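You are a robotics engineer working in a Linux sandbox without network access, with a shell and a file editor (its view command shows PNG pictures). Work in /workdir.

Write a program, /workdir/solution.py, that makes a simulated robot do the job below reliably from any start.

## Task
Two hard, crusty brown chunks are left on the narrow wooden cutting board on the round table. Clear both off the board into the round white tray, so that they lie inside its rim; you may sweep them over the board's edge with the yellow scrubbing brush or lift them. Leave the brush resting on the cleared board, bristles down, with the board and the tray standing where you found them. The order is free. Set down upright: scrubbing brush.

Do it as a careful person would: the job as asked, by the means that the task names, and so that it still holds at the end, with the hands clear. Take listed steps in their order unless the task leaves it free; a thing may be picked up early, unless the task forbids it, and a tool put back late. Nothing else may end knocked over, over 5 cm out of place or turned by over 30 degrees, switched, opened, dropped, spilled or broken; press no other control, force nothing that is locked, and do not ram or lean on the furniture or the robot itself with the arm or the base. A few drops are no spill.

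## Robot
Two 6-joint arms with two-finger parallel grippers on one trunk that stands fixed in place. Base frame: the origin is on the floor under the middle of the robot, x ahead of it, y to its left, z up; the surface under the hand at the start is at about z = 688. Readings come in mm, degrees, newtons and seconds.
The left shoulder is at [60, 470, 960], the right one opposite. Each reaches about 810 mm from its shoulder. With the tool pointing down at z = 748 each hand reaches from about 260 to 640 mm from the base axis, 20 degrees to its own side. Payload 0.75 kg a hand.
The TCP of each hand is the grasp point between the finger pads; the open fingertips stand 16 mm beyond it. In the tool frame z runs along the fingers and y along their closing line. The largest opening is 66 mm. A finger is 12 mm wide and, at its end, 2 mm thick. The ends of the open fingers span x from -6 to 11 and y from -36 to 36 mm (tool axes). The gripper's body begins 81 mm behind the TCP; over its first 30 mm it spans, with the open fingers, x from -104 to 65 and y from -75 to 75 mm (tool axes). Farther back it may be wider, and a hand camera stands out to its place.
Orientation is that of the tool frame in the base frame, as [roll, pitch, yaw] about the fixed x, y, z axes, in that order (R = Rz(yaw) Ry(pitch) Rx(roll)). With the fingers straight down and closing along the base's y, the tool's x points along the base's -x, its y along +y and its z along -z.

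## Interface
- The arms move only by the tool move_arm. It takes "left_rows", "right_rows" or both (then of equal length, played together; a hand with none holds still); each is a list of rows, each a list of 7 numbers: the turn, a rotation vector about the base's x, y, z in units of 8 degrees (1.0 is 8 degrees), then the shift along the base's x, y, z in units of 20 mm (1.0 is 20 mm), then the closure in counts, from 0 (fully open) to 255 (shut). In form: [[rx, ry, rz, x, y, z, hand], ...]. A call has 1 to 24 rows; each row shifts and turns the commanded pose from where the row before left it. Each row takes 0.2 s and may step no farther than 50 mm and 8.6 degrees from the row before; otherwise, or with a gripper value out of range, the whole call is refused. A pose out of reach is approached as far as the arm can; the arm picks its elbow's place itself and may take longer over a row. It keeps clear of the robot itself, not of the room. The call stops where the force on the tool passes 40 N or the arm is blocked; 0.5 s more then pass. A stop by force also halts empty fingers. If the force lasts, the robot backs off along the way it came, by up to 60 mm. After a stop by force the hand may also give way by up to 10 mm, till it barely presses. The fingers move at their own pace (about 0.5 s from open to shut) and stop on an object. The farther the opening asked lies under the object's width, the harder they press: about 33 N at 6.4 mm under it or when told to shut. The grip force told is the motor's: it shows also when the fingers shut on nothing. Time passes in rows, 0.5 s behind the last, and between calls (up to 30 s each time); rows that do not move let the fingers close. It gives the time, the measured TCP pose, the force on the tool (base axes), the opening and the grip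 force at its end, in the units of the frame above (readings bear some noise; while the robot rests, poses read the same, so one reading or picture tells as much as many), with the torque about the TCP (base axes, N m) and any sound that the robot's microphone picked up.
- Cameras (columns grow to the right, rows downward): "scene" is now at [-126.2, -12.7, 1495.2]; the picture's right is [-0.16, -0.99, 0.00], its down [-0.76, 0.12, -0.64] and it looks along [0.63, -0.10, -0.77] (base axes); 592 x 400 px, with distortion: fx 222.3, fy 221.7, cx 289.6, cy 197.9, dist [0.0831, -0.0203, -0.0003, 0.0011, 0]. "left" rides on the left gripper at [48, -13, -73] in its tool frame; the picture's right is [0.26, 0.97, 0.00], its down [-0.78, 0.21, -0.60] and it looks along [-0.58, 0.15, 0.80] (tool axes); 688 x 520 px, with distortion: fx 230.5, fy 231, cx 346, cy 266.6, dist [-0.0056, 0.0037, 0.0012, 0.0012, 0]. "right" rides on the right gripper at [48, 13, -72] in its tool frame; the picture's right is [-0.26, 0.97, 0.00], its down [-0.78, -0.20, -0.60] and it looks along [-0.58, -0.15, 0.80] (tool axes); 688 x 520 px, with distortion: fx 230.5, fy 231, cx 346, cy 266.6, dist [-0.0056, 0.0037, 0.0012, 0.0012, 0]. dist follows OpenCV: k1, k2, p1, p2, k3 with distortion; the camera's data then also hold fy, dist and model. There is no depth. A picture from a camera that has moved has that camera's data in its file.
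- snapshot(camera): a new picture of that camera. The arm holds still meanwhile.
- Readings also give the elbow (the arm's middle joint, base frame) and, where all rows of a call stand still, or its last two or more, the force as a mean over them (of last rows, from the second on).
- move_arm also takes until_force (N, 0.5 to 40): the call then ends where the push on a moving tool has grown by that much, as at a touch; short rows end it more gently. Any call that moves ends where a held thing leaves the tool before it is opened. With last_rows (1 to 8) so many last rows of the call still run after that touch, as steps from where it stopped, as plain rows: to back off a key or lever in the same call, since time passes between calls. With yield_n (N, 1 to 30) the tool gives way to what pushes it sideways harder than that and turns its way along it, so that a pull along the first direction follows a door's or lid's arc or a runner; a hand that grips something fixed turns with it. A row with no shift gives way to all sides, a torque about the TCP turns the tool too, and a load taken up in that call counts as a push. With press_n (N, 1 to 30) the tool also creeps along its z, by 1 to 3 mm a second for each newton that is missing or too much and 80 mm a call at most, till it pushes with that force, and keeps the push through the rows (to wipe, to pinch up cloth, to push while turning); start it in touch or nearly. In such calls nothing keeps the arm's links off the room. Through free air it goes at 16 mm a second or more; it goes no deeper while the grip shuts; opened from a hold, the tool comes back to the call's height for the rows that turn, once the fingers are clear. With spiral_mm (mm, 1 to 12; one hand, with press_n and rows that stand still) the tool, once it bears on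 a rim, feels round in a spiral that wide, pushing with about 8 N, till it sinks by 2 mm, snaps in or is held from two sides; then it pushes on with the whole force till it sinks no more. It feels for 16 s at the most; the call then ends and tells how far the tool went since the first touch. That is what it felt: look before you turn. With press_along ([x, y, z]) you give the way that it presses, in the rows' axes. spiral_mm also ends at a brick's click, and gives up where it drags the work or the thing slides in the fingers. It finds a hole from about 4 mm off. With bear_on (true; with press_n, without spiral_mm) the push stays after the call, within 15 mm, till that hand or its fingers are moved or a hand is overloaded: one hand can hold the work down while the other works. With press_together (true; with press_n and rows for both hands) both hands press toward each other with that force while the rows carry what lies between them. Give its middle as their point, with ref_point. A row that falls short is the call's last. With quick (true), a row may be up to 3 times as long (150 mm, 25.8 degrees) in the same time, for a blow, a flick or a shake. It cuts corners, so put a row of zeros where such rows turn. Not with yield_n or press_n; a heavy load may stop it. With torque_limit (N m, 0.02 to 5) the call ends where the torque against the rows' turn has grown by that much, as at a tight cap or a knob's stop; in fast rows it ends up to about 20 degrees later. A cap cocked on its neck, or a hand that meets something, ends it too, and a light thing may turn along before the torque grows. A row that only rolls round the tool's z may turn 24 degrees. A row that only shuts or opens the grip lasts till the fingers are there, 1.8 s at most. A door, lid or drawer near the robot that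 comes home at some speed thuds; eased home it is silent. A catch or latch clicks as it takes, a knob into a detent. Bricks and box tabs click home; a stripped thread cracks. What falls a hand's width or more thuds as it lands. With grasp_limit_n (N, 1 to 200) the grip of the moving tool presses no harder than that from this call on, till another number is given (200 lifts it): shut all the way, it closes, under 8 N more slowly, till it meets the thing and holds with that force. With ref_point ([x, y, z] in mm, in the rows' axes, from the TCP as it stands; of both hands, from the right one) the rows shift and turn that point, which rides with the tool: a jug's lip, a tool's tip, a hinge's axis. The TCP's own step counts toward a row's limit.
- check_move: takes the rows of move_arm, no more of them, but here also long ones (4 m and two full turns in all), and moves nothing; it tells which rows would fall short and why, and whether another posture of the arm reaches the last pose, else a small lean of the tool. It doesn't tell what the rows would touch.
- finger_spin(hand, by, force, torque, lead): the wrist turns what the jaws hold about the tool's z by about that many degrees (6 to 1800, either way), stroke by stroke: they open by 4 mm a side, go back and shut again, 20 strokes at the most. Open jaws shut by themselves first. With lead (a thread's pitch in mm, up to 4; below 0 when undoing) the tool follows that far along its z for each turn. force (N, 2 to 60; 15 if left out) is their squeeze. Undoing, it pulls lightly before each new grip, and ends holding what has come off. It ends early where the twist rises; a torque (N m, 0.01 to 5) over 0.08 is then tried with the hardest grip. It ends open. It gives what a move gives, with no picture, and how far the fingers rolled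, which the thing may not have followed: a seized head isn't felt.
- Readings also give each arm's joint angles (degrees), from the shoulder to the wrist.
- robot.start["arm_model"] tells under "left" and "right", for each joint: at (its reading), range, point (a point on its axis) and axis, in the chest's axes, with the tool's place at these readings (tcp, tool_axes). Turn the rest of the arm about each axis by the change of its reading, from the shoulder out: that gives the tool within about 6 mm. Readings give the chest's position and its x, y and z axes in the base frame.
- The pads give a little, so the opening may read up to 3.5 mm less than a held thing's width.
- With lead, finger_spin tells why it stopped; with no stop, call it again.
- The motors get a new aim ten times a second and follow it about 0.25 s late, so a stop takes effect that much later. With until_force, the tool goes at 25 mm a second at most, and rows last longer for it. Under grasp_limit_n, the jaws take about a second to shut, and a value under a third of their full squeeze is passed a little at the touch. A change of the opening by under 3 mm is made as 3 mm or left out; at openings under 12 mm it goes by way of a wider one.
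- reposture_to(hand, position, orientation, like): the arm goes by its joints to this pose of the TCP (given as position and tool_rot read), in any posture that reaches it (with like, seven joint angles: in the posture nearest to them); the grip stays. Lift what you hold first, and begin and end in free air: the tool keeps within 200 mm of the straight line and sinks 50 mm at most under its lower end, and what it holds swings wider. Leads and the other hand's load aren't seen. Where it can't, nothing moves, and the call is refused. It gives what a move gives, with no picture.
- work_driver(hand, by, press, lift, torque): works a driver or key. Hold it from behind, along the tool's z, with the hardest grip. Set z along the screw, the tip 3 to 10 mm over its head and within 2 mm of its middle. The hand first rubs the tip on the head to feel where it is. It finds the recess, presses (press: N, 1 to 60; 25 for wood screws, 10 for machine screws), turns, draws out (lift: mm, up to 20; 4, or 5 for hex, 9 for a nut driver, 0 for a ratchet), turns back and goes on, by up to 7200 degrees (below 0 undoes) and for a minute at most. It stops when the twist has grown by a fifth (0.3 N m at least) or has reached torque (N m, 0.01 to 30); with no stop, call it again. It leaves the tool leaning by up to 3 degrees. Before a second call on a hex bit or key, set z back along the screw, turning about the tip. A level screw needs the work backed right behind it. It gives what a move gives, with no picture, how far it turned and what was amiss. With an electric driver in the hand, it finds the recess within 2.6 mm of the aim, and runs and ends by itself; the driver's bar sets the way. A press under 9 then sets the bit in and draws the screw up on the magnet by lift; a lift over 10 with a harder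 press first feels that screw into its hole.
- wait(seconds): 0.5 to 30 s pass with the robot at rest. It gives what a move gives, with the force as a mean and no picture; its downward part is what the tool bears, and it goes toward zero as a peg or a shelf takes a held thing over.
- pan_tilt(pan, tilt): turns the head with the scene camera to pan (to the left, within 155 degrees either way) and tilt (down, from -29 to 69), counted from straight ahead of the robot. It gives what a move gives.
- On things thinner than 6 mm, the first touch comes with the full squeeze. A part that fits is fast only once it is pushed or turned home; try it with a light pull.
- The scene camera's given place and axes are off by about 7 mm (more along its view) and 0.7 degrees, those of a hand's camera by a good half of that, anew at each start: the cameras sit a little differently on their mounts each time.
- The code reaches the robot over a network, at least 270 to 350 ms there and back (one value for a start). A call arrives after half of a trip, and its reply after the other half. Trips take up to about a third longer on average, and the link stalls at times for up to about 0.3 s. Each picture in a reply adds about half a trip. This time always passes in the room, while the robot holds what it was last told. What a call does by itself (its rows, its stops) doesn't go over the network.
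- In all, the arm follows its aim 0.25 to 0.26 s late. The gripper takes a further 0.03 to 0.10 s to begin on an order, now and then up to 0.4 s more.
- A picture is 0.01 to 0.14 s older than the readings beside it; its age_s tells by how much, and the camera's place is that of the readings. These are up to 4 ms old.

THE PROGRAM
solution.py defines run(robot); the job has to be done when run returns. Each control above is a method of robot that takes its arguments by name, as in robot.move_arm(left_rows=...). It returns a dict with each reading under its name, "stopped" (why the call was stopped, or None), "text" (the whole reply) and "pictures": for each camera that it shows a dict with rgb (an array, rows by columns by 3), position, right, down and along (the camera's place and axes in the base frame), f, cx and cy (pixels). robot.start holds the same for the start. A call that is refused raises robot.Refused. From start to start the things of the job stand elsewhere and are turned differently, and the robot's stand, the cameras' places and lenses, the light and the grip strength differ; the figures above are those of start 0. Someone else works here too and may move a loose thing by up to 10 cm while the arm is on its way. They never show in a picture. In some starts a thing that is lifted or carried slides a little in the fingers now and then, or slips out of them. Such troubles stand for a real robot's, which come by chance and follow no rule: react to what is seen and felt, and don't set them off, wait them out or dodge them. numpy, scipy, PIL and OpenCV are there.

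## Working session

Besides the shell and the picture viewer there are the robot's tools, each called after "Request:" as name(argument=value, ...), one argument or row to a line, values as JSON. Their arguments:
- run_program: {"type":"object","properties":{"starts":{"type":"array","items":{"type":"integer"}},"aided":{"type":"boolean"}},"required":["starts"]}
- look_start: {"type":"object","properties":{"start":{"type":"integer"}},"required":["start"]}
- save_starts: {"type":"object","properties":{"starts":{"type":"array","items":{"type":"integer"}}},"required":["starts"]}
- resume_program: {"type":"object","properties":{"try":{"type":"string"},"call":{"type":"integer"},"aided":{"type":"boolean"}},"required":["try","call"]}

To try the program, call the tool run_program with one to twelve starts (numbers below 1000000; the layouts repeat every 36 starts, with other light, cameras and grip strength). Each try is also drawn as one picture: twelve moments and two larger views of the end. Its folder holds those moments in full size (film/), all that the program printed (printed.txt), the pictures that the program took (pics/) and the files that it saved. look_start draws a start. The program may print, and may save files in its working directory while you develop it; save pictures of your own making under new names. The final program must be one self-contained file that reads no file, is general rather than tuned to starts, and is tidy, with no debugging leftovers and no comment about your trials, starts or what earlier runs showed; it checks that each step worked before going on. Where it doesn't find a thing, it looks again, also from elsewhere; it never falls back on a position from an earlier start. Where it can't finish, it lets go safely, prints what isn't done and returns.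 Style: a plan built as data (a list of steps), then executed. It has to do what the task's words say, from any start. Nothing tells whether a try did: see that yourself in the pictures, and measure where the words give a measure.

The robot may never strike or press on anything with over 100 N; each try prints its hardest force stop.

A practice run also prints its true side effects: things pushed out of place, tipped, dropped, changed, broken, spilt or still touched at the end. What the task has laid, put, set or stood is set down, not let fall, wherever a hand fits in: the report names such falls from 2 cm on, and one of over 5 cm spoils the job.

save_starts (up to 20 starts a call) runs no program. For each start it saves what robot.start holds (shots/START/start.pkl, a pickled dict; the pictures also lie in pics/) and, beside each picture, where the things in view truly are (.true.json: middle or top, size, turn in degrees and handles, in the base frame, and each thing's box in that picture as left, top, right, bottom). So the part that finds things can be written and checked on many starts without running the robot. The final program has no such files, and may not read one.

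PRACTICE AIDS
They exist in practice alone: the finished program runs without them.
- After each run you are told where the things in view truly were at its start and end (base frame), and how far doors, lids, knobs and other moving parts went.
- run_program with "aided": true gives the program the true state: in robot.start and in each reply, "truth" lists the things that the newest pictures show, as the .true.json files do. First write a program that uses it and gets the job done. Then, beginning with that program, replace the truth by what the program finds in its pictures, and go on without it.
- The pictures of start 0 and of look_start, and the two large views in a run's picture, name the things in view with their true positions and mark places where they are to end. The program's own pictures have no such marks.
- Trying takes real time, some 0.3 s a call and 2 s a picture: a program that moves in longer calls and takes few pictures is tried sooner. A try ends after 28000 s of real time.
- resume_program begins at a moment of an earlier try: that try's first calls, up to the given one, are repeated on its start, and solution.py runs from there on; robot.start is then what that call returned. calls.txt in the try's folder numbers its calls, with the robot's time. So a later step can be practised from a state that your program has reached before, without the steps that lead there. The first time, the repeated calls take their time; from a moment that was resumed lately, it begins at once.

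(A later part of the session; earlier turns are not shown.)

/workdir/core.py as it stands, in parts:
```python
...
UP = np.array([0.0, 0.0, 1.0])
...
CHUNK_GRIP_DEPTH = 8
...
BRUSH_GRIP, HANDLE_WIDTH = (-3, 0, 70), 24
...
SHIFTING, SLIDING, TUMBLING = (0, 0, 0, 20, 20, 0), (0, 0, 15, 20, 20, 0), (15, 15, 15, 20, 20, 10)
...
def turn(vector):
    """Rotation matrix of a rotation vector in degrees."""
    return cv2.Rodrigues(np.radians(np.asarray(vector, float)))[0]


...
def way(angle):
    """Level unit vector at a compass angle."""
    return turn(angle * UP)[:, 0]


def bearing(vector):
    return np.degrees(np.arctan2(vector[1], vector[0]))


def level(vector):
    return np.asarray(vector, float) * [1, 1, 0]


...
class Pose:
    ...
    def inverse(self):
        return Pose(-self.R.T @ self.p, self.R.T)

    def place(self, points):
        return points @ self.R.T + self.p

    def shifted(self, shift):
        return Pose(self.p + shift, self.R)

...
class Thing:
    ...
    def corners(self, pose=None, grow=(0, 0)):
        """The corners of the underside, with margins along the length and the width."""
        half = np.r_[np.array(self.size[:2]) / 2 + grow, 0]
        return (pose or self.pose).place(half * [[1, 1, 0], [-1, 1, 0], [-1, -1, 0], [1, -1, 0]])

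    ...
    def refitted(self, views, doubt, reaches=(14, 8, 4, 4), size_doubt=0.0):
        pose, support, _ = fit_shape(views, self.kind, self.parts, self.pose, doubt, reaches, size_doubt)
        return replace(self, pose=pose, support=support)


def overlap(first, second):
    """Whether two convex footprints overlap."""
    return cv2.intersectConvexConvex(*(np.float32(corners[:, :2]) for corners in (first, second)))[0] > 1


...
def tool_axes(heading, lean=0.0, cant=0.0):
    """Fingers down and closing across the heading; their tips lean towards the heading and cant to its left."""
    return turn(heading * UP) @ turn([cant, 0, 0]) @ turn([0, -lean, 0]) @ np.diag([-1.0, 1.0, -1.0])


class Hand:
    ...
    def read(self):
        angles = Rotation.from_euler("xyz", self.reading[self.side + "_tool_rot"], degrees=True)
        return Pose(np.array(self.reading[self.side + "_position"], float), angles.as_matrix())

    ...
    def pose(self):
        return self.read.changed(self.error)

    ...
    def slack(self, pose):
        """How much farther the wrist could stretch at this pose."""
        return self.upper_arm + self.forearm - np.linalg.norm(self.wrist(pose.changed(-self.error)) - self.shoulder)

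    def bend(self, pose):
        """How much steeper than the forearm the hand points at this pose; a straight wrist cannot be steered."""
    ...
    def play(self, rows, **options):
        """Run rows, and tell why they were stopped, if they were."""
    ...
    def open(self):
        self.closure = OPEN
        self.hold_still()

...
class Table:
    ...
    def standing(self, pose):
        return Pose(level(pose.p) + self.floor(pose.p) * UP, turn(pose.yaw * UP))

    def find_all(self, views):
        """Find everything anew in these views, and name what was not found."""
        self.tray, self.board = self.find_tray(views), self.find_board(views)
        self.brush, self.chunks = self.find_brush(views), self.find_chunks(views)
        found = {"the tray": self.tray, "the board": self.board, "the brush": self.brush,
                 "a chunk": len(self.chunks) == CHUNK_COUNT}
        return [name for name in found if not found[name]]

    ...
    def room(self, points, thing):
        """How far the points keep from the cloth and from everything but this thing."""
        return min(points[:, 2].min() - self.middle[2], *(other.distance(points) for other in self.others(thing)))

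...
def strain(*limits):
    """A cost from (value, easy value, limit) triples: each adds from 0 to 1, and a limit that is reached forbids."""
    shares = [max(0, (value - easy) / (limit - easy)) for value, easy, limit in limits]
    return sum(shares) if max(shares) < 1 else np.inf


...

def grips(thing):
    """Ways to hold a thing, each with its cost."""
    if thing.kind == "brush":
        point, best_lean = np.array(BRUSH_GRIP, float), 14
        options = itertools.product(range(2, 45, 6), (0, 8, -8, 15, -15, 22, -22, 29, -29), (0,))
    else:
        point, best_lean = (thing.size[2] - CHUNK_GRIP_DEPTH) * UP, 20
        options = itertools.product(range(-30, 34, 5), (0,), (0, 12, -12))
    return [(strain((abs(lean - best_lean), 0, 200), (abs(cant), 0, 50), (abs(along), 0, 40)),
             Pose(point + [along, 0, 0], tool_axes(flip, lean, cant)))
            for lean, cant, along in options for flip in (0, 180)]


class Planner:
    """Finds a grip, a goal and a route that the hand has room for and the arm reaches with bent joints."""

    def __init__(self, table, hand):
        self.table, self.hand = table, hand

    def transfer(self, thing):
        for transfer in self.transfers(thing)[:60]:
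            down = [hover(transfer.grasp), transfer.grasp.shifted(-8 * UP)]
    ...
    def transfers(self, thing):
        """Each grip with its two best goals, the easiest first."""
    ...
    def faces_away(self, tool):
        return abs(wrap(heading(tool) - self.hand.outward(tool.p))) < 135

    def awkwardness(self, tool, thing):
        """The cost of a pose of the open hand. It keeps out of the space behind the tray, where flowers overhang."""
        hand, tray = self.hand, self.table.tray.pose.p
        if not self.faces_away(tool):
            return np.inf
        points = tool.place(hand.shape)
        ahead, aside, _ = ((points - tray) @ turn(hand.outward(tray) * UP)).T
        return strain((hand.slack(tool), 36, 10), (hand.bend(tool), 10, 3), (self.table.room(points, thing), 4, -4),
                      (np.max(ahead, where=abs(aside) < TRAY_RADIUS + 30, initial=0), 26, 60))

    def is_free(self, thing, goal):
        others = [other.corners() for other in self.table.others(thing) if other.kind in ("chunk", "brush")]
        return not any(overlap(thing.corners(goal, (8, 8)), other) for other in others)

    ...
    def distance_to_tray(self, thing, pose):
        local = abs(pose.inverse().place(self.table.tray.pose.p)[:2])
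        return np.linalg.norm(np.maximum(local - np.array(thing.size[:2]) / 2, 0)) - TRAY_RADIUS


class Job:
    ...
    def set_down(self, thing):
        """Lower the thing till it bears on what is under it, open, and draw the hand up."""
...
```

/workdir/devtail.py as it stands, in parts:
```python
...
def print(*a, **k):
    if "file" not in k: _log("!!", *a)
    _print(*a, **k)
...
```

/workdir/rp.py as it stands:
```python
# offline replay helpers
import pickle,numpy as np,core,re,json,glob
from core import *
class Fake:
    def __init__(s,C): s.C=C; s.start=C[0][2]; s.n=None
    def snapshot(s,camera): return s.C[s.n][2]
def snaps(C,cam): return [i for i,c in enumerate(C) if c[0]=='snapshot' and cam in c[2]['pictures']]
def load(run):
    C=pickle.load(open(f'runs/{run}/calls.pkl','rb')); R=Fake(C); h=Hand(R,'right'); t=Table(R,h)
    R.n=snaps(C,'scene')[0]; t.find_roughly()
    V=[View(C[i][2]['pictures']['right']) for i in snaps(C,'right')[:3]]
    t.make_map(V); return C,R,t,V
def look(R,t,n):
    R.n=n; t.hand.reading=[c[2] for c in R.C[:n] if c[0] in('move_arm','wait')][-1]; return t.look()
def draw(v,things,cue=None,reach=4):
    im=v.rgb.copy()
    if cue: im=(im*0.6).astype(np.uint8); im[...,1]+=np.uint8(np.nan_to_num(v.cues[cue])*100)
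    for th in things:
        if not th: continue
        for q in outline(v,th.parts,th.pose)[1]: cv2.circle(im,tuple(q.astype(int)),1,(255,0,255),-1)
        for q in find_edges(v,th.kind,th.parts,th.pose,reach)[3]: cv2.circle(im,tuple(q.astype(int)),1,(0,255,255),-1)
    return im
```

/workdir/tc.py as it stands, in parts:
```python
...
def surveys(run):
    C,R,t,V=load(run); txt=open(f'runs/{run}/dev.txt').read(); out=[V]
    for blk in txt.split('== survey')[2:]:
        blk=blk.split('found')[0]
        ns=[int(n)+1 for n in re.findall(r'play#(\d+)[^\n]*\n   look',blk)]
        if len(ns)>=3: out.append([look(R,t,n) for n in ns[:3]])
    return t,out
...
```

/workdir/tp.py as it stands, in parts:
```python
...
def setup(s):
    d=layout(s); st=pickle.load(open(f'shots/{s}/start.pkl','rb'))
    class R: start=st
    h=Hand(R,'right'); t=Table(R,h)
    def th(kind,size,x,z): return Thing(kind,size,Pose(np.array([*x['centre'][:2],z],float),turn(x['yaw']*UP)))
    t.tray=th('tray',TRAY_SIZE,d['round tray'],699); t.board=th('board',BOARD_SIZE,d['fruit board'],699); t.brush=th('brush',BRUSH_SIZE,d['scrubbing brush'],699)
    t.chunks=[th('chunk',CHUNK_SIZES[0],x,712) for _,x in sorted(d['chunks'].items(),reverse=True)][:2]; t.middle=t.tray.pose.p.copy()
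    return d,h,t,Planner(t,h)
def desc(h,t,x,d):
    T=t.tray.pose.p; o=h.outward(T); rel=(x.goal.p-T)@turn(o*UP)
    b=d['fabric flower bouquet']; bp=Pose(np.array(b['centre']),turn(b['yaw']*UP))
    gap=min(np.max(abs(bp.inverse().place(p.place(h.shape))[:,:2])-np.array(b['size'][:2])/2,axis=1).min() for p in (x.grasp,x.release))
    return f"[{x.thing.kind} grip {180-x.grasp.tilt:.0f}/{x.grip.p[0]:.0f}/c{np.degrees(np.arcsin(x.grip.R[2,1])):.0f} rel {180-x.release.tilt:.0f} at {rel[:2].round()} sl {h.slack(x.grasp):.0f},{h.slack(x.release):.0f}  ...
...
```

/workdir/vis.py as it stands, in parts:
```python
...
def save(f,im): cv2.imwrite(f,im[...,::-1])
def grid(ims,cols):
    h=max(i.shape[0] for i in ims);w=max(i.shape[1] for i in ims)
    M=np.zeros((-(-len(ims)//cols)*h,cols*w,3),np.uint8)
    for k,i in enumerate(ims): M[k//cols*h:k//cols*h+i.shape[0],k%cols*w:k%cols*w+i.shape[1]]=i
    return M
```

```bash
cd /workdir && cat > tq.py <<'E'
from tp import *
def free_spot(t,th,pose,T):
    c=th.corners(pose,(-8,-4)); centre=T+[3,-19,0]
    if np.linalg.norm(level(c-centre),axis=1).max()>300: return False
    if P.distance_to_tray(th,pose)<0: return False
    if th.kind=='brush' and overlap(c,t.board.corners()): return False
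    v=abs(pose.inverse().place(T+[217,84,0])[:2]); 
    return np.linalg.norm(np.maximum(v-np.array(th.size[:2])/2,0))>66
for s in map(int,sys.argv[1:]):
    d,h,t,P=setup(s); T=t.tray.pose.p
    for c in t.chunks: c.pose=t.standing(P.transfers(c)[0].goal)
    b=t.brush; p0=b.pose; print('start',s,(p0.p-T).round(),round(p0.yaw))
    for r in (60,100):
      for a in range(0,360,15):
        b.pose=p0.shifted(r*way(a))
        if not free_spot(t,b,b.pose,T): continue
        X=P.transfers(b)
        print('   ',r,a,((b.pose.p-T)@turn(46*UP))[:2].round(),desc(h,t,X[0],d) if X else 'NONE')
E
python3 tq.py 21 25 2 0 19
```

```text
start 21 [ 122. -180.    0.] -135
    60 0 [  -3. -256.] [brush grip 51/-3/c-29 rel 51 at [-195.  -11.] sl 33,38 b 13,103 bq 13]
    60 15 [   7. -244.] [brush grip 51/-3/c-29 rel 51 at [-195.  -11.] sl 28,38 b 15,103 bq 3]
    60 30 [  13. -229.] [brush grip 48/-3/c-22 rel 48 at [-195.  -11.] sl 23,54 b 20,93 bq -3]
    60 45 [  15. -214.] [brush grip 48/-3/c-22 rel 48 at [-195.  -11.] sl 25,54 b 20,93 bq -5]
    60 60 [  13. -198.] [brush grip 46/-3/c-15 rel 46 at [-195.  -11.] sl 27,71 b 21,84 bq -3]
    60 75 [   8. -184.] [brush grip 45/-3/c-8 rel 45 at [-195.  -11.] sl 33,88 b 22,75 bq 3]
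    60 90 [  -2. -171.] [brush grip 44/-3/c0 rel 44 at [-195.  -11.] sl 40,107 b 21,65 bq 13]
    60 105 [ -14. -161.] [brush grip 45/-3/c8 rel 45 at [-195.  -11.] sl 48,126 b 20,55 bq 25]
    60 165 [ -74. -160.] [brush grip 20/-3/c0 rel 20 at [-195.  -11.] sl 46,122 b 48,56 bq 26]
    60 180 [ -86. -170.] [brush grip 14/-3/c0 rel 14 at [-195.  -11.] sl 36,124 b 57,55 bq 25]
    60 195 [ -96. -182.] [brush grip 14/-3/c0 rel 14 at [-195.  -11.] sl 42,124 b 55,55 bq 34]
    60 210 [-102. -196.] [brush grip 14/-3/c0 rel 14 at [-195.  -11.] sl 43,124 b 55,55 bq 41]
    60 225 [-105. -212.] [brush grip 14/-3/c0 rel 14 at [-195.  -11.] sl 39,124 b 56,55 bq 43]
    60 240 [-103. -227.] [brush grip 20/-3/c0 rel 20 at [-195.  -11.] sl 50,122 b 48,56 bq 55]
    60 255 [ -97. -242.] [brush grip 20/-3/c0 rel 20 at [-195.  -11.] sl 39,122 b 51,56 bq 49]
    60 330 [ -30. -271.] [brush grip 45/-3/c-8 rel 45 at [-195.  -11.] sl 36,88 b 22,75 bq 41]
    60 345 [ -16. -265.] [brush grip 48/-3/c-22 rel 48 at [-195.  -11.] sl 37,54 b 16,93 bq 26]
    100 30 [  51. -240.] NONE
    100 45 [  55. -215.] NONE
    100 60 [  52. -189.] NONE
    100 75 [  43. -164.] NONE
    100 210 [-141. -185.] [brush grip 14/-3/c0 rel 14 at [-195.  -11.] sl 83,124 b 47,55 bq 79]
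start 25 [ 122. -180.    0.] -135
    60 0 [  -3. -256.] [brush grip 26/-3/c0 rel 26 at [-194.   20.] sl 45,140 b 41,61 bq -26]
    60 15 [   7. -244.] [brush grip 26/-3/c0 rel 26 at [-194.   20.] sl 39,140 b 43,61 bq -36]
    60 30 [  13. -229.] [brush grip 26/-3/c0 rel 26 at [-194.   20.] sl 36,140 b 43,61 bq -42]
    60 45 [  15. -214.] [brush grip 44/-3/c0 rel 44 at [-194.   20.] sl 85,117 b 10,74 bq -5]
    60 60 [  13. -198.] [brush grip 38/-3/c0 rel 38 at [-194.   20.] sl 76,125 b 19,69 bq -17]
    60 75 [   8. -184.] [brush grip 38/-3/c0 rel 38 at [-194.   20.] sl 84,125 b 18,69 bq -11]
    60 90 [  -2. -171.] [brush grip 38/-3/c0 rel 38 at [-194.   20.] sl 95,125 b 16,69 bq -2]
    60 105 [ -14. -161.] [brush grip 33/-3/c8 rel 33 at [-194.   20.] sl 89,154 b 25,55 bq -5]
    60 165 [ -74. -160.] [brush grip 14/-3/c0 rel 14 at [-194.   20.] sl 95,153 b 44,54 bq 11]
    60 180 [ -86. -170.] [brush grip 14/-3/c0 rel 14 at [-194.   20.] sl 106,153 b 42,54 bq 24]
    60 195 [ -96. -182.] [brush grip 14/-3/c0 rel 14 at [-194.   20.] sl 114,153 b 40,54 bq 34]
    60 210 [-102. -196.] [brush grip 14/-3/c0 rel 14 at [-194.   20.] sl 117,153 b 40,54 bq 40]
    60 225 [-105. -212.] [brush grip 14/-3/c0 rel 14 at [-194.   20.] sl 116,153 b 40,54 bq 42]
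    60 240 [-103. -227.] [brush grip 14/-3/c0 rel 14 at [-194.   20.] sl 111,153 b 41,54 bq 40]
    60 255 [ -97. -242.] [brush grip 14/-3/c0 rel 14 at [-194.   20.] sl 101,153 b 43,54 bq 35]
    60 330 [ -30. -271.] [brush grip 20/-3/c0 rel 20 at [-194.   20.] sl 48,147 b 47,57 bq -11]
    60 345 [ -16. -265.] [brush grip 20/-3/c0 rel 20 at [-194.   20.] sl 36,147 b 50,57 bq -25]
    100 30 [  51. -240.] [brush grip 44/-3/c0 rel 44 at [-194.   20.] sl 44,117 b 20,74 bq -41]
    100 45 [  55. -215.] [brush grip 45/-3/c8 rel 45 at [-194.   20.] sl 42,134 b 21,66 bq -45]
    100 60 [  52. -189.] [brush grip 48/-3/c22 rel 48 at [-194.   20.] sl 43,162 b 20,52 bq -41]
    100 75 [  43. -164.] [brush grip 44/-3/c0 rel 44 at [-194.   20.] sl 67,117 b 14,74 bq -32]
    100 210 [-141. -185.] [brush grip 14/-3/c0 rel 14 at [-194.   20.] sl 157,153 b 34,54 bq 78]
start 2 [ 111. -209.    0.] -54
    60 45 [ -13. -226.] [brush grip 29/-3/c29 rel 29 at [-195.   17.] sl 27,209 b 42,12 bq 7]
    60 195 [-125. -194.] [brush grip 14/-3/c0 rel 14 at [-195.   17.] sl 43,105 b 70,61 bq 69]
    100 45 [  27. -227.] NONE
start 0 [  92. -222.    0.] 27
    60 0 [ -54. -264.] [brush grip 26/-3/c0 rel 26 at [-195.   17.] sl 52,92 b 39,68 bq 11]
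    60 15 [ -44. -251.] [brush grip 26/-3/c0 rel 26 at [-195.   17.] sl 45,92 b 40,68 bq 1]
    60 30 [ -38. -237.] [brush grip 26/-3/c0 rel 26 at [-195.   17.] sl 42,92 b 41,68 bq -5]
    60 45 [ -36. -221.] [brush grip 26/-3/c0 rel 26 at [-195.   17.] sl 43,92 b 41,68 bq -7]
    60 60 [ -38. -206.] [brush grip 26/-3/c0 rel 26 at [-195.   17.] sl 47,92 b 40,68 bq -6]
    60 75 [ -43. -191.] [brush grip 20/-3/c0 rel 20 at [-195.   17.] sl 36,98 b 50,64 bq -11]
    60 90 [ -53. -179.] [brush grip 20/-3/c0 rel 20 at [-195.   17.] sl 46,98 b 47,64 bq -2]
    60 105 [ -65. -169.] [brush grip 14/-3/c0 rel 14 at [-195.   17.] sl 40,104 b 55,61 bq -0]
    60 210 [-153. -204.] [brush grip 14/-3/c0 rel 14 at [-195.   17.] sl 123,104 b 39,61 bq 88]
    100 30 [   0. -248.] [brush grip 38/-3/c0 rel 38 at [-195.   17.] sl 37,78 b 29,76 bq -19]
    100 45 [   4. -222.] [brush grip 38/-3/c0 rel 38 at [-195.   17.] sl 37,78 b 29,76 bq -23]
    100 60 [   1. -196.] [brush grip 44/-3/c0 rel 44 at [-195.   17.] sl 58,70 b 16,81 bq -7]
    100 75 [  -8. -172.] [brush grip 44/-3/c0 rel 44 at [-195.   17.] sl 69,70 b 14,81 bq 2]
start 19 [ 123. -180.    0.] -135
    60 0 [  -2. -257.] [brush grip 45/-3/c-8 rel 45 at [-194.    3.] sl 35,73 b 21,82 bq 13]
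    60 15 [   7. -244.] [brush grip 46/-3/c-15 rel 46 at [-194.    3.] sl 34,57 b 19,91 bq 3]
    60 30 [  14. -230.] [brush grip 45/-3/c-8 rel 45 at [-194.    3.] sl 28,73 b 23,82 bq -3]
    60 45 [  16. -215.] [brush grip 44/-3/c0 rel 44 at [-194.    3.] sl 25,92 b 26,73 bq -5]
    60 60 [  14. -199.] [brush grip 44/-3/c0 rel 44 at [-194.    3.] sl 31,92 b 24,73 bq -3]
    60 75 [   8. -184.] [brush grip 44/-3/c0 rel 44 at [-194.    3.] sl 40,92 b 21,73 bq 3]
    60 90 [  -1. -172.] [brush grip 44/-3/c0 rel 44 at [-194.    3.] sl 52,92 b 18,73 bq 12]
    60 105 [ -13. -162.] [brush grip 39/-3/c8 rel 39 at [-194.    3.] sl 47,119 b 27,58 bq 11]
    60 165 [ -73. -161.] [brush grip 14/-3/c0 rel 14 at [-194.    3.] sl 38,117 b 56,58 bq 11]
    60 180 [ -86. -170.] [brush grip 14/-3/c0 rel 14 at [-194.    3.] sl 49,117 b 53,58 bq 24]
    60 195 [ -95. -183.] [brush grip 14/-3/c0 rel 14 at [-194.    3.] sl 55,117 b 52,58 bq 34]
    60 210 [-102. -197.] [brush grip 14/-3/c0 rel 14 at [-194.    3.] sl 58,117 b 51,58 bq 40]
    60 225 [-104. -212.] [brush grip 14/-3/c0 rel 14 at [-194.    3.] sl 55,117 b 52,58 bq 42]
    60 240 [-102. -228.] [brush grip 14/-3/c0 rel 14 at [-194.    3.] sl 49,117 b 54,58 bq 40]
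    60 255 [ -97. -243.] [brush grip 14/-3/c0 rel 14 at [-194.    3.] sl 39,117 b 56,58 bq 35]
    60 330 [ -30. -272.] [brush grip 44/-3/c0 rel 44 at [-194.    3.] sl 48,92 b 20,73 bq 41]
    60 345 [ -15. -266.] [brush grip 44/-3/c0 rel 44 at [-194.    3.] sl 37,92 b 23,73 bq 26]
    100 30 [  52. -241.] NONE
    100 45 [  56. -215.] NONE
    100 60 [  53. -189.] NONE
    100 75 [  43. -165.] [brush grip 44/-3/c0 rel 44 at [-194.    3.] sl 10,92 b 31,73 bq -32]
    100 210 [-140. -186.] [brush grip 14/-3/c0 rel 14 at [-194.    3.] sl 98,117 b 43,58 bq 78]
```

```bash
cd /workdir && python3 - <<'E'
s=open('core.py').read()
def rep(a,b,n=1):
    global s
    assert s.count(a)==n,(s.count(a),a)
    s=s.replace(a,b)
def between(a,b,new):
    global s
    i=s.index(a); j=s.index(b,i) if b else len(s)
    s=s[:i]+new+s[j:]
between('def grips(thing):','class Planner','''def grips(thing):
    """Ways to hold a thing, each with its cost."""
    if thing.kind == "brush":
        point, best_lean, span = np.array(BRUSH_GRIP, float), 14, 100
        options = itertools.product(range(2, 57, 6), (0, 8, -8, 15, -15, 22, -22, 29, -29), (0, -18, -36))
    else:
        point, best_lean, span = (thing.size[2] - CHUNK_GRIP_DEPTH) * UP, 20, 40
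        options = itertools.product(range(-30, 34, 5), (0,), (0, 12, -12))
    return [(strain((abs(lean - best_lean), 0, 100), (abs(cant), 0, 50), (abs(along), 0, span)),
             Pose(point + along * way(flip), tool_axes(flip, lean, cant)))
            for lean, cant, along in options for flip in (0, 180)]


''')
between('    def awkwardness','    def is_free','''    def awkwardness(self, tool, thing):
        """The cost of a pose of the open hand. It keeps away from the back of the table, where flowers overhang."""
        table, hand = self.table, self.hand
        if not self.faces_away(tool):
            return np.inf
        points = tool.place(hand.shape)
        past_tray = (points - table.tray.pose.p) @ way(bearing(table.tray.pose.p - table.board.pose.p))
        return strain((hand.slack(tool), 36, 6), (hand.bend(tool), 10, 3), (table.room(points, thing), 4, -4),
                      (past_tray.max(), 28, 70))

''')
open('core.py','w').write(s)
E
python3 tp.py 0 2 7 10 25 4 17 3 19 20 23; python3 tq.py 21 25 2 0 19 | grep -E "start|100 |60 (0|30|45|90) "
```

```text
0 [chunk grip 20/0/c0 rel 25 at [-42. -40.] sl 191,48 b 18,37 bq 1] [chunk grip 25/0/c0 rel 25 at [-42.  40.] sl 179,46 b 15,38 bq 10] [brush grip 14/-3/c0 rel 14 at [-195.   17.] sl 63,104 b 50,61 bq 30] 2.2
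2 [chunk grip 20/0/c0 rel 25 at [-42. -40.] sl 191,48 b 18,37 bq 1] [chunk grip 25/0/c0 rel 25 at [-42.  40.] sl 179,46 b 15,38 bq 10] [brush grip 20/-3/c15 rel 20 at [-195.   17.] sl 39,152 b 54,39 bq 36] 2.1
7 [chunk grip 20/0/c0 rel 25 at [-42. -40.] sl 237,107 b 12,25 bq 11] [chunk grip 20/0/c0 rel 25 at [-42.  40.] sl 239,107 b 12,25 bq 11] [brush grip 14/-3/c0 rel 14 at [-195.  -12.] sl 80,174 b 47,48 bq 36] 2.1
10 [chunk grip 20/0/c0 rel 25 at [-42. -40.] sl 242,104 b 11,26 bq 7] [chunk grip 20/0/c0 rel 25 at [-42.  40.] sl 228,104 b 14,26 bq 13] [brush grip 20/-3/c0 rel 20 at [-195.    5.] sl 65,162 b 43,53 bq -3] 2.1
25 [chunk grip 20/0/c0 rel 25 at [-42. -40.] sl 240,97 b 11,27 bq 0] [chunk grip 20/0/c0 rel 25 at [-42.  40.] sl 210,97 b 17,27 bq 12] [brush grip 20/-3/c0 rel 20 at [-194.   20.] sl 77,147 b 40,57 bq -4] 2.1
4 [chunk grip 25/0/c0 rel 25 at [-42. -40.] sl 203,54 b 11,35 bq 9] [chunk grip 25/0/c0 rel 25 at [-42.  40.] sl 204,54 b 10,35 bq 9] [brush grip 20/-3/c0 rel 20 at [-195.  -11.] sl 49,121 b 47,57 bq 42] 2.2
17 [chunk grip 25/0/c0 rel 25 at [-42. -40.] sl 203,54 b 11,35 bq 9] [chunk grip 25/0/c0 rel 25 at [-42.  40.] sl 205,54 b 10,35 bq 9] [brush grip 32/-3/c0 rel 32 at [-195.  -11.] sl 37,116 b 37,60 bq 26] 2.2
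3 [chunk grip 20/0/c0 rel 25 at [-42. -40.] sl 192,55 b 18,36 bq 7] [chunk grip 25/0/c0 rel 25 at [-42.  40.] sl 195,52 b 12,36 bq 10] [brush grip 20/-3/c0 rel 20 at [-194.    3.] sl 48,113 b 49,60 bq 33] 2.2
19 [chunk grip 20/0/c0 rel 25 at [-42. -40.] sl 193,55 b 18,36 bq 7] [chunk grip 25/0/c0 rel 25 at [-42.  40.] sl 195,53 b 12,36 bq 10] [brush grip 26/-3/c0 rel 26 at [-194.    3.] sl 35,109 b 44,62 bq 10] 2.2
20 [chunk grip 20/0/c0 rel 25 at [-42. -40.] sl 191,48 b 18,37 bq 1] [chunk grip 25/0/c0 rel 25 at [-42.  40.] sl 179,46 b 15,38 bq 10] [brush grip 26/-3/c0 rel 26 at [-195.   17.] sl 47,94 b 40,67 bq 10] 2.2
23 [chunk grip 20/0/c0 rel 25 at [-42. -40.] sl 193,55 b 18,36 bq 7] [chunk grip 25/0/c0 rel 25 at [-42.  40.] sl 194,52 b 12,36 bq 10] [brush grip 26/-3/c0 rel 26 at [-194.    3.] sl 35,109 b 44,62 bq 10] 2.3
start 21 [ 122. -180.    0.] -135
    60 0 [  -3. -256.] [brush grip 50/15/c0 rel 50 at [-195.  -11.] sl 37,96 b 16,72 bq 38]
    60 30 [  13. -229.] [brush grip 50/15/c0 rel 50 at [-195.  -11.] sl 34,96 b 16,72 bq 22]
    60 45 [  15. -214.] [brush grip 50/15/c0 rel 50 at [-195.  -11.] sl 38,96 b 15,72 bq 20]
    60 90 [  -2. -171.] [brush grip 44/-3/c0 rel 44 at [-195.  -11.] sl 40,107 b 21,65 bq 13]
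    100 30 [  51. -240.] [brush grip 56/33/c0 rel 56 at [-195.  -11.] sl 21,84 b 13,81 bq 1]
    100 45 [  55. -215.] [brush grip 56/33/c0 rel 56 at [-195.  -11.] sl 27,84 b 10,81 bq -3]
    100 60 [  52. -189.] [brush grip 50/33/c-8 rel 50 at [-195.  -11.] sl 35,73 b 14,84 bq 1]
    100 75 [  43. -164.] [brush grip 50/33/c8 rel 50 at [-195.  -11.] sl 41,107 b 14,66 bq 11]
    100 210 [-141. -185.] [brush grip 14/-3/c0 rel 14 at [-195.  -11.] sl 83,124 b 47,55 bq 79]
start 25 [ 122. -180.    0.] -135
    60 0 [  -3. -256.] [brush grip 38/-3/c0 rel 38 at [-194.   20.] sl 78,125 b 20,69 bq -0]
    60 30 [  13. -229.] [brush grip 44/-3/c0 rel 44 at [-194.   20.] sl 84,117 b 11,74 bq -3]
    60 45 [  15. -214.] [brush grip 44/-3/c0 rel 44 at [-194.   20.] sl 85,117 b 10,74 bq -5]
    60 90 [  -2. -171.] [brush grip 38/-3/c0 rel 38 at [-194.   20.] sl 95,125 b 16,69 bq -2]
    100 30 [  51. -240.] [brush grip 44/33/c0 rel 44 at [-194.   20.] sl 79,99 b 12,80 bq -5]
    100 45 [  55. -215.] [brush grip 44/33/c0 rel 44 at [-194.   20.] sl 81,99 b 11,80 bq -9]
    100 60 [  52. -189.] [brush grip 44/33/c0 rel 44 at [-194.   20.] sl 89,99 b 9,80 bq -6]
    100 75 [  43. -164.] [brush grip 44/15/c0 rel 44 at [-194.   20.] sl 85,108 b 10,77 bq -14]
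    100 210 [-141. -185.] [brush grip 14/-3/c0 rel 14 at [-194.   20.] sl 157,153 b 34,54 bq 78]
start 2 [ 111. -209.    0.] -54
    60 45 [ -13. -226.] [brush grip 30/-3/c29 rel 30 at [-195.   17.] sl 26,202 b 42,15 bq 2]
    100 45 [  27. -227.] NONE
start 0 [  92. -222.    0.] 27
    60 0 [ -54. -264.] [brush grip 26/-3/c0 rel 26 at [-195.   17.] sl 52,92 b 39,68 bq 11]
    60 30 [ -38. -237.] [brush grip 26/-3/c0 rel 26 at [-195.   17.] sl 42,92 b 41,68 bq -5]
    60 45 [ -36. -221.] [brush grip 32/-3/c0 rel 32 at [-195.   17.] sl 60,85 b 30,72 bq 5]
    60 90 [ -53. -179.] [brush grip 20/-3/c0 rel 20 at [-195.   17.] sl 46,98 b 47,64 bq -2]
    100 30 [   0. -248.] [brush grip 44/-3/c0 rel 44 at [-195.   17.] sl 51,70 b 17,81 bq -6]
    100 45 [   4. -222.] [brush grip 44/-3/c0 rel 44 at [-195.   17.] sl 52,70 b 18,81 bq -10]
    100 60 [   1. -196.] [brush grip 44/-3/c0 rel 44 at [-195.   17.] sl 58,70 b 16,81 bq -7]
    100 75 [  -8. -172.] [brush grip 44/-3/c0 rel 44 at [-195.   17.] sl 69,70 b 14,81 bq 2]
start 19 [ 123. -180.    0.] -135
    60 0 [  -2. -257.] [brush grip 50/-3/c0 rel 50 at [-194.    3.] sl 41,86 b 14,77 bq 20]
    60 30 [  14. -230.] [brush grip 50/-3/c0 rel 50 at [-194.    3.] sl 35,86 b 15,77 bq 4]
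    60 45 [  16. -215.] [brush grip 50/-3/c0 rel 50 at [-194.    3.] sl 37,86 b 14,77 bq 1]
    60 90 [  -1. -172.] [brush grip 38/-3/c0 rel 38 at [-194.    3.] sl 38,98 b 29,68 bq -2]
    100 30 [  52. -241.] [brush grip 50/33/c-8 rel 50 at [-194.    3.] sl 34,55 b 14,92 bq 1]
    100 45 [  56. -215.] [brush grip 50/33/c0 rel 50 at [-194.    3.] sl 33,71 b 16,84 bq -3]
    100 60 [  53. -189.] [brush grip 50/33/c0 rel 50 at [-194.    3.] sl 43,71 b 12,84 bq 0]
    100 75 [  43. -165.] [brush grip 50/15/c0 rel 50 at [-194.    3.] sl 40,79 b 13,81 bq -8]
    100 210 [-140. -186.] [brush grip 14/-3/c0 rel 14 at [-194.    3.] sl 98,117 b 43,58 bq 78]
```

```bash
cd /workdir && cat > tt.py <<'E'
from rp import *
import sys,vis
ims=[]
for run in sys.argv[1:]:
    C,R,t,V=load(run); t.find_all(V)
    txt=open(f'runs/{run}/dev.txt').read(); o=run
    for m in re.finditer(r'look err \[([^\]]*)\] n \d+\n   refit[^\n]*\n   play[^\n]*\n   play[^\n]*\n== carry (\w+)(?:(?!== ).)*== set_down(?:(?!play#).)*play#(\d+)',txt,re.S):
        n=int(m.group(3))-1; t.hand.error=np.array(m.group(1).split(),float)
        v=look(R,t,n); th=t.tray if m.group(2)=='chunk' else t.board
        f=th.refitted([v],SHIFTING,(40,24,14,8))
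        g=replace(th,pose=th.pose.shifted(np.array([60,-40,0]))).refitted([v],SHIFTING,(40,24,14,8))
        o+=f' | {th.kind} {f.support:.2f} {(f.pose.p-th.pose.p)[:2].round()} off: {g.support:.2f} {(g.pose.p-th.pose.p)[:2].round()}'
        ims.append(draw(v,[f],reach=8))
    print(o)
vis.save('v/a.png',cv2.resize(vis.grid(ims[:12],4),None,fx=0.6,fy=0.6,interpolation=cv2.INTER_AREA))
E
python3 tt.py 015_start3 015_start12 015_start13 015_start21 015_start1 015_start4 015_start5 015_start8 015_start11 015_start18 014_start0 014_start2 014_start7 014_start25
```

```text
015_start3 | tray 0.22 [-6. 10.] off: 0.07 [ 88. -59.] | tray 0.57 [-2. -1.] off: 0.10 [ 79. -69.] | board 0.00 [0. 0.] off: 0.24 [ 56. -42.]
015_start12 | tray 0.75 [-1. -0.] off: 0.07 [ 78. -55.] | tray 0.76 [-2.  4.] off: 0.05 [ 55. -63.] | board 0.00 [0. 0.] off: 0.08 [ 62. -38.]
015_start13 | tray 0.53 [-1. -1.] off: 0.15 [ 27. -21.] | tray 0.72 [-5.  8.] off: 0.11 [102. -34.] | board 0.26 [-4. -1.] off: 0.13 [ 48. -55.]
015_start21 | tray 0.80 [10. -5.] off: 0.22 [ 97. -87.] | tray 0.79 [-1. -2.] off: 0.14 [ 42. -13.] | board 0.00 [0. 0.] off: 0.22 [ 78. -77.]
015_start1 | tray 0.60 [-0. -2.] off: 0.07 [ 50. -12.] | tray 0.88 [-4.  3.] off: 0.14 [45. -2.] | board 0.26 [-5.  2.] off: 0.16 [ 52. -55.]
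015_start4 | tray 0.72 [-1. -1.] off: 0.04 [ 41. -15.] | tray 0.67 [-7.  2.] off: 0.09 [ 68. -71.] | board 0.00 [0. 0.] off: 0.14 [ 50. -50.]
015_start5 | tray 0.58 [-2. -1.] off: 0.04 [ 66. -28.] | tray 0.78 [-2. -0.] off: 0.12 [ 51. -17.] | board 0.34 [-2. -0.] off: 0.17 [ 48. -50.]
015_start8 | tray 0.72 [-2.  2.] off: 0.14 [ 88. -66.] | tray 0.56 [-6.  1.] off: 0.07 [ 72. -45.] | board 0.35 [  5. -10.] off: 0.20 [ 49. -54.]
015_start11 | tray 0.50 [-6.  2.] off: 0.28 [ 52. -80.] | tray 0.71 [-3.  5.] off: 0.17 [ 59. -73.] | board 0.00 [0. 0.] off: 0.04 [ 58. -41.]
015_start18 | tray 0.64 [-1. -3.] off: 0.13 [ 83. -68.] | tray 0.70 [-0. -3.] off: 0.08 [ 37. -18.] | board 0.38 [-1.  3.] off: 0.21 [ 50. -48.]
014_start0 | tray 0.78 [-0. -2.] off: 0.02 [ 61. -22.] | tray 0.85 [-1. -1.] off: 0.15 [ 41. -16.] | board 0.35 [-3. -1.] off: 0.17 [ 55. -59.]
014_start2 | tray 0.73 [ 1. -3.] off: 0.06 [ 53. -16.] | tray 0.37 [ 7. -8.] off: 0.37 [ 21. -11.] | board 0.22 [1. 1.] off: 0.12 [ 52. -50.]
014_start7 | tray 0.76 [-1. -0.] off: 0.02 [ 59. -33.] | tray 0.74 [-0. -1.] off: 0.03 [ 53. -47.] | board 0.39 [7. 5.] off: 0.28 [ 42. -29.]
014_start25 | tray 0.85 [-0. -1.] off: 0.21 [ 76. -70.] | tray 0.89 [-0. -1.] off: 0.17 [ 38. -13.] | board 0.38 [0. 3.] off: 0.16 [ 51. -47.]
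```

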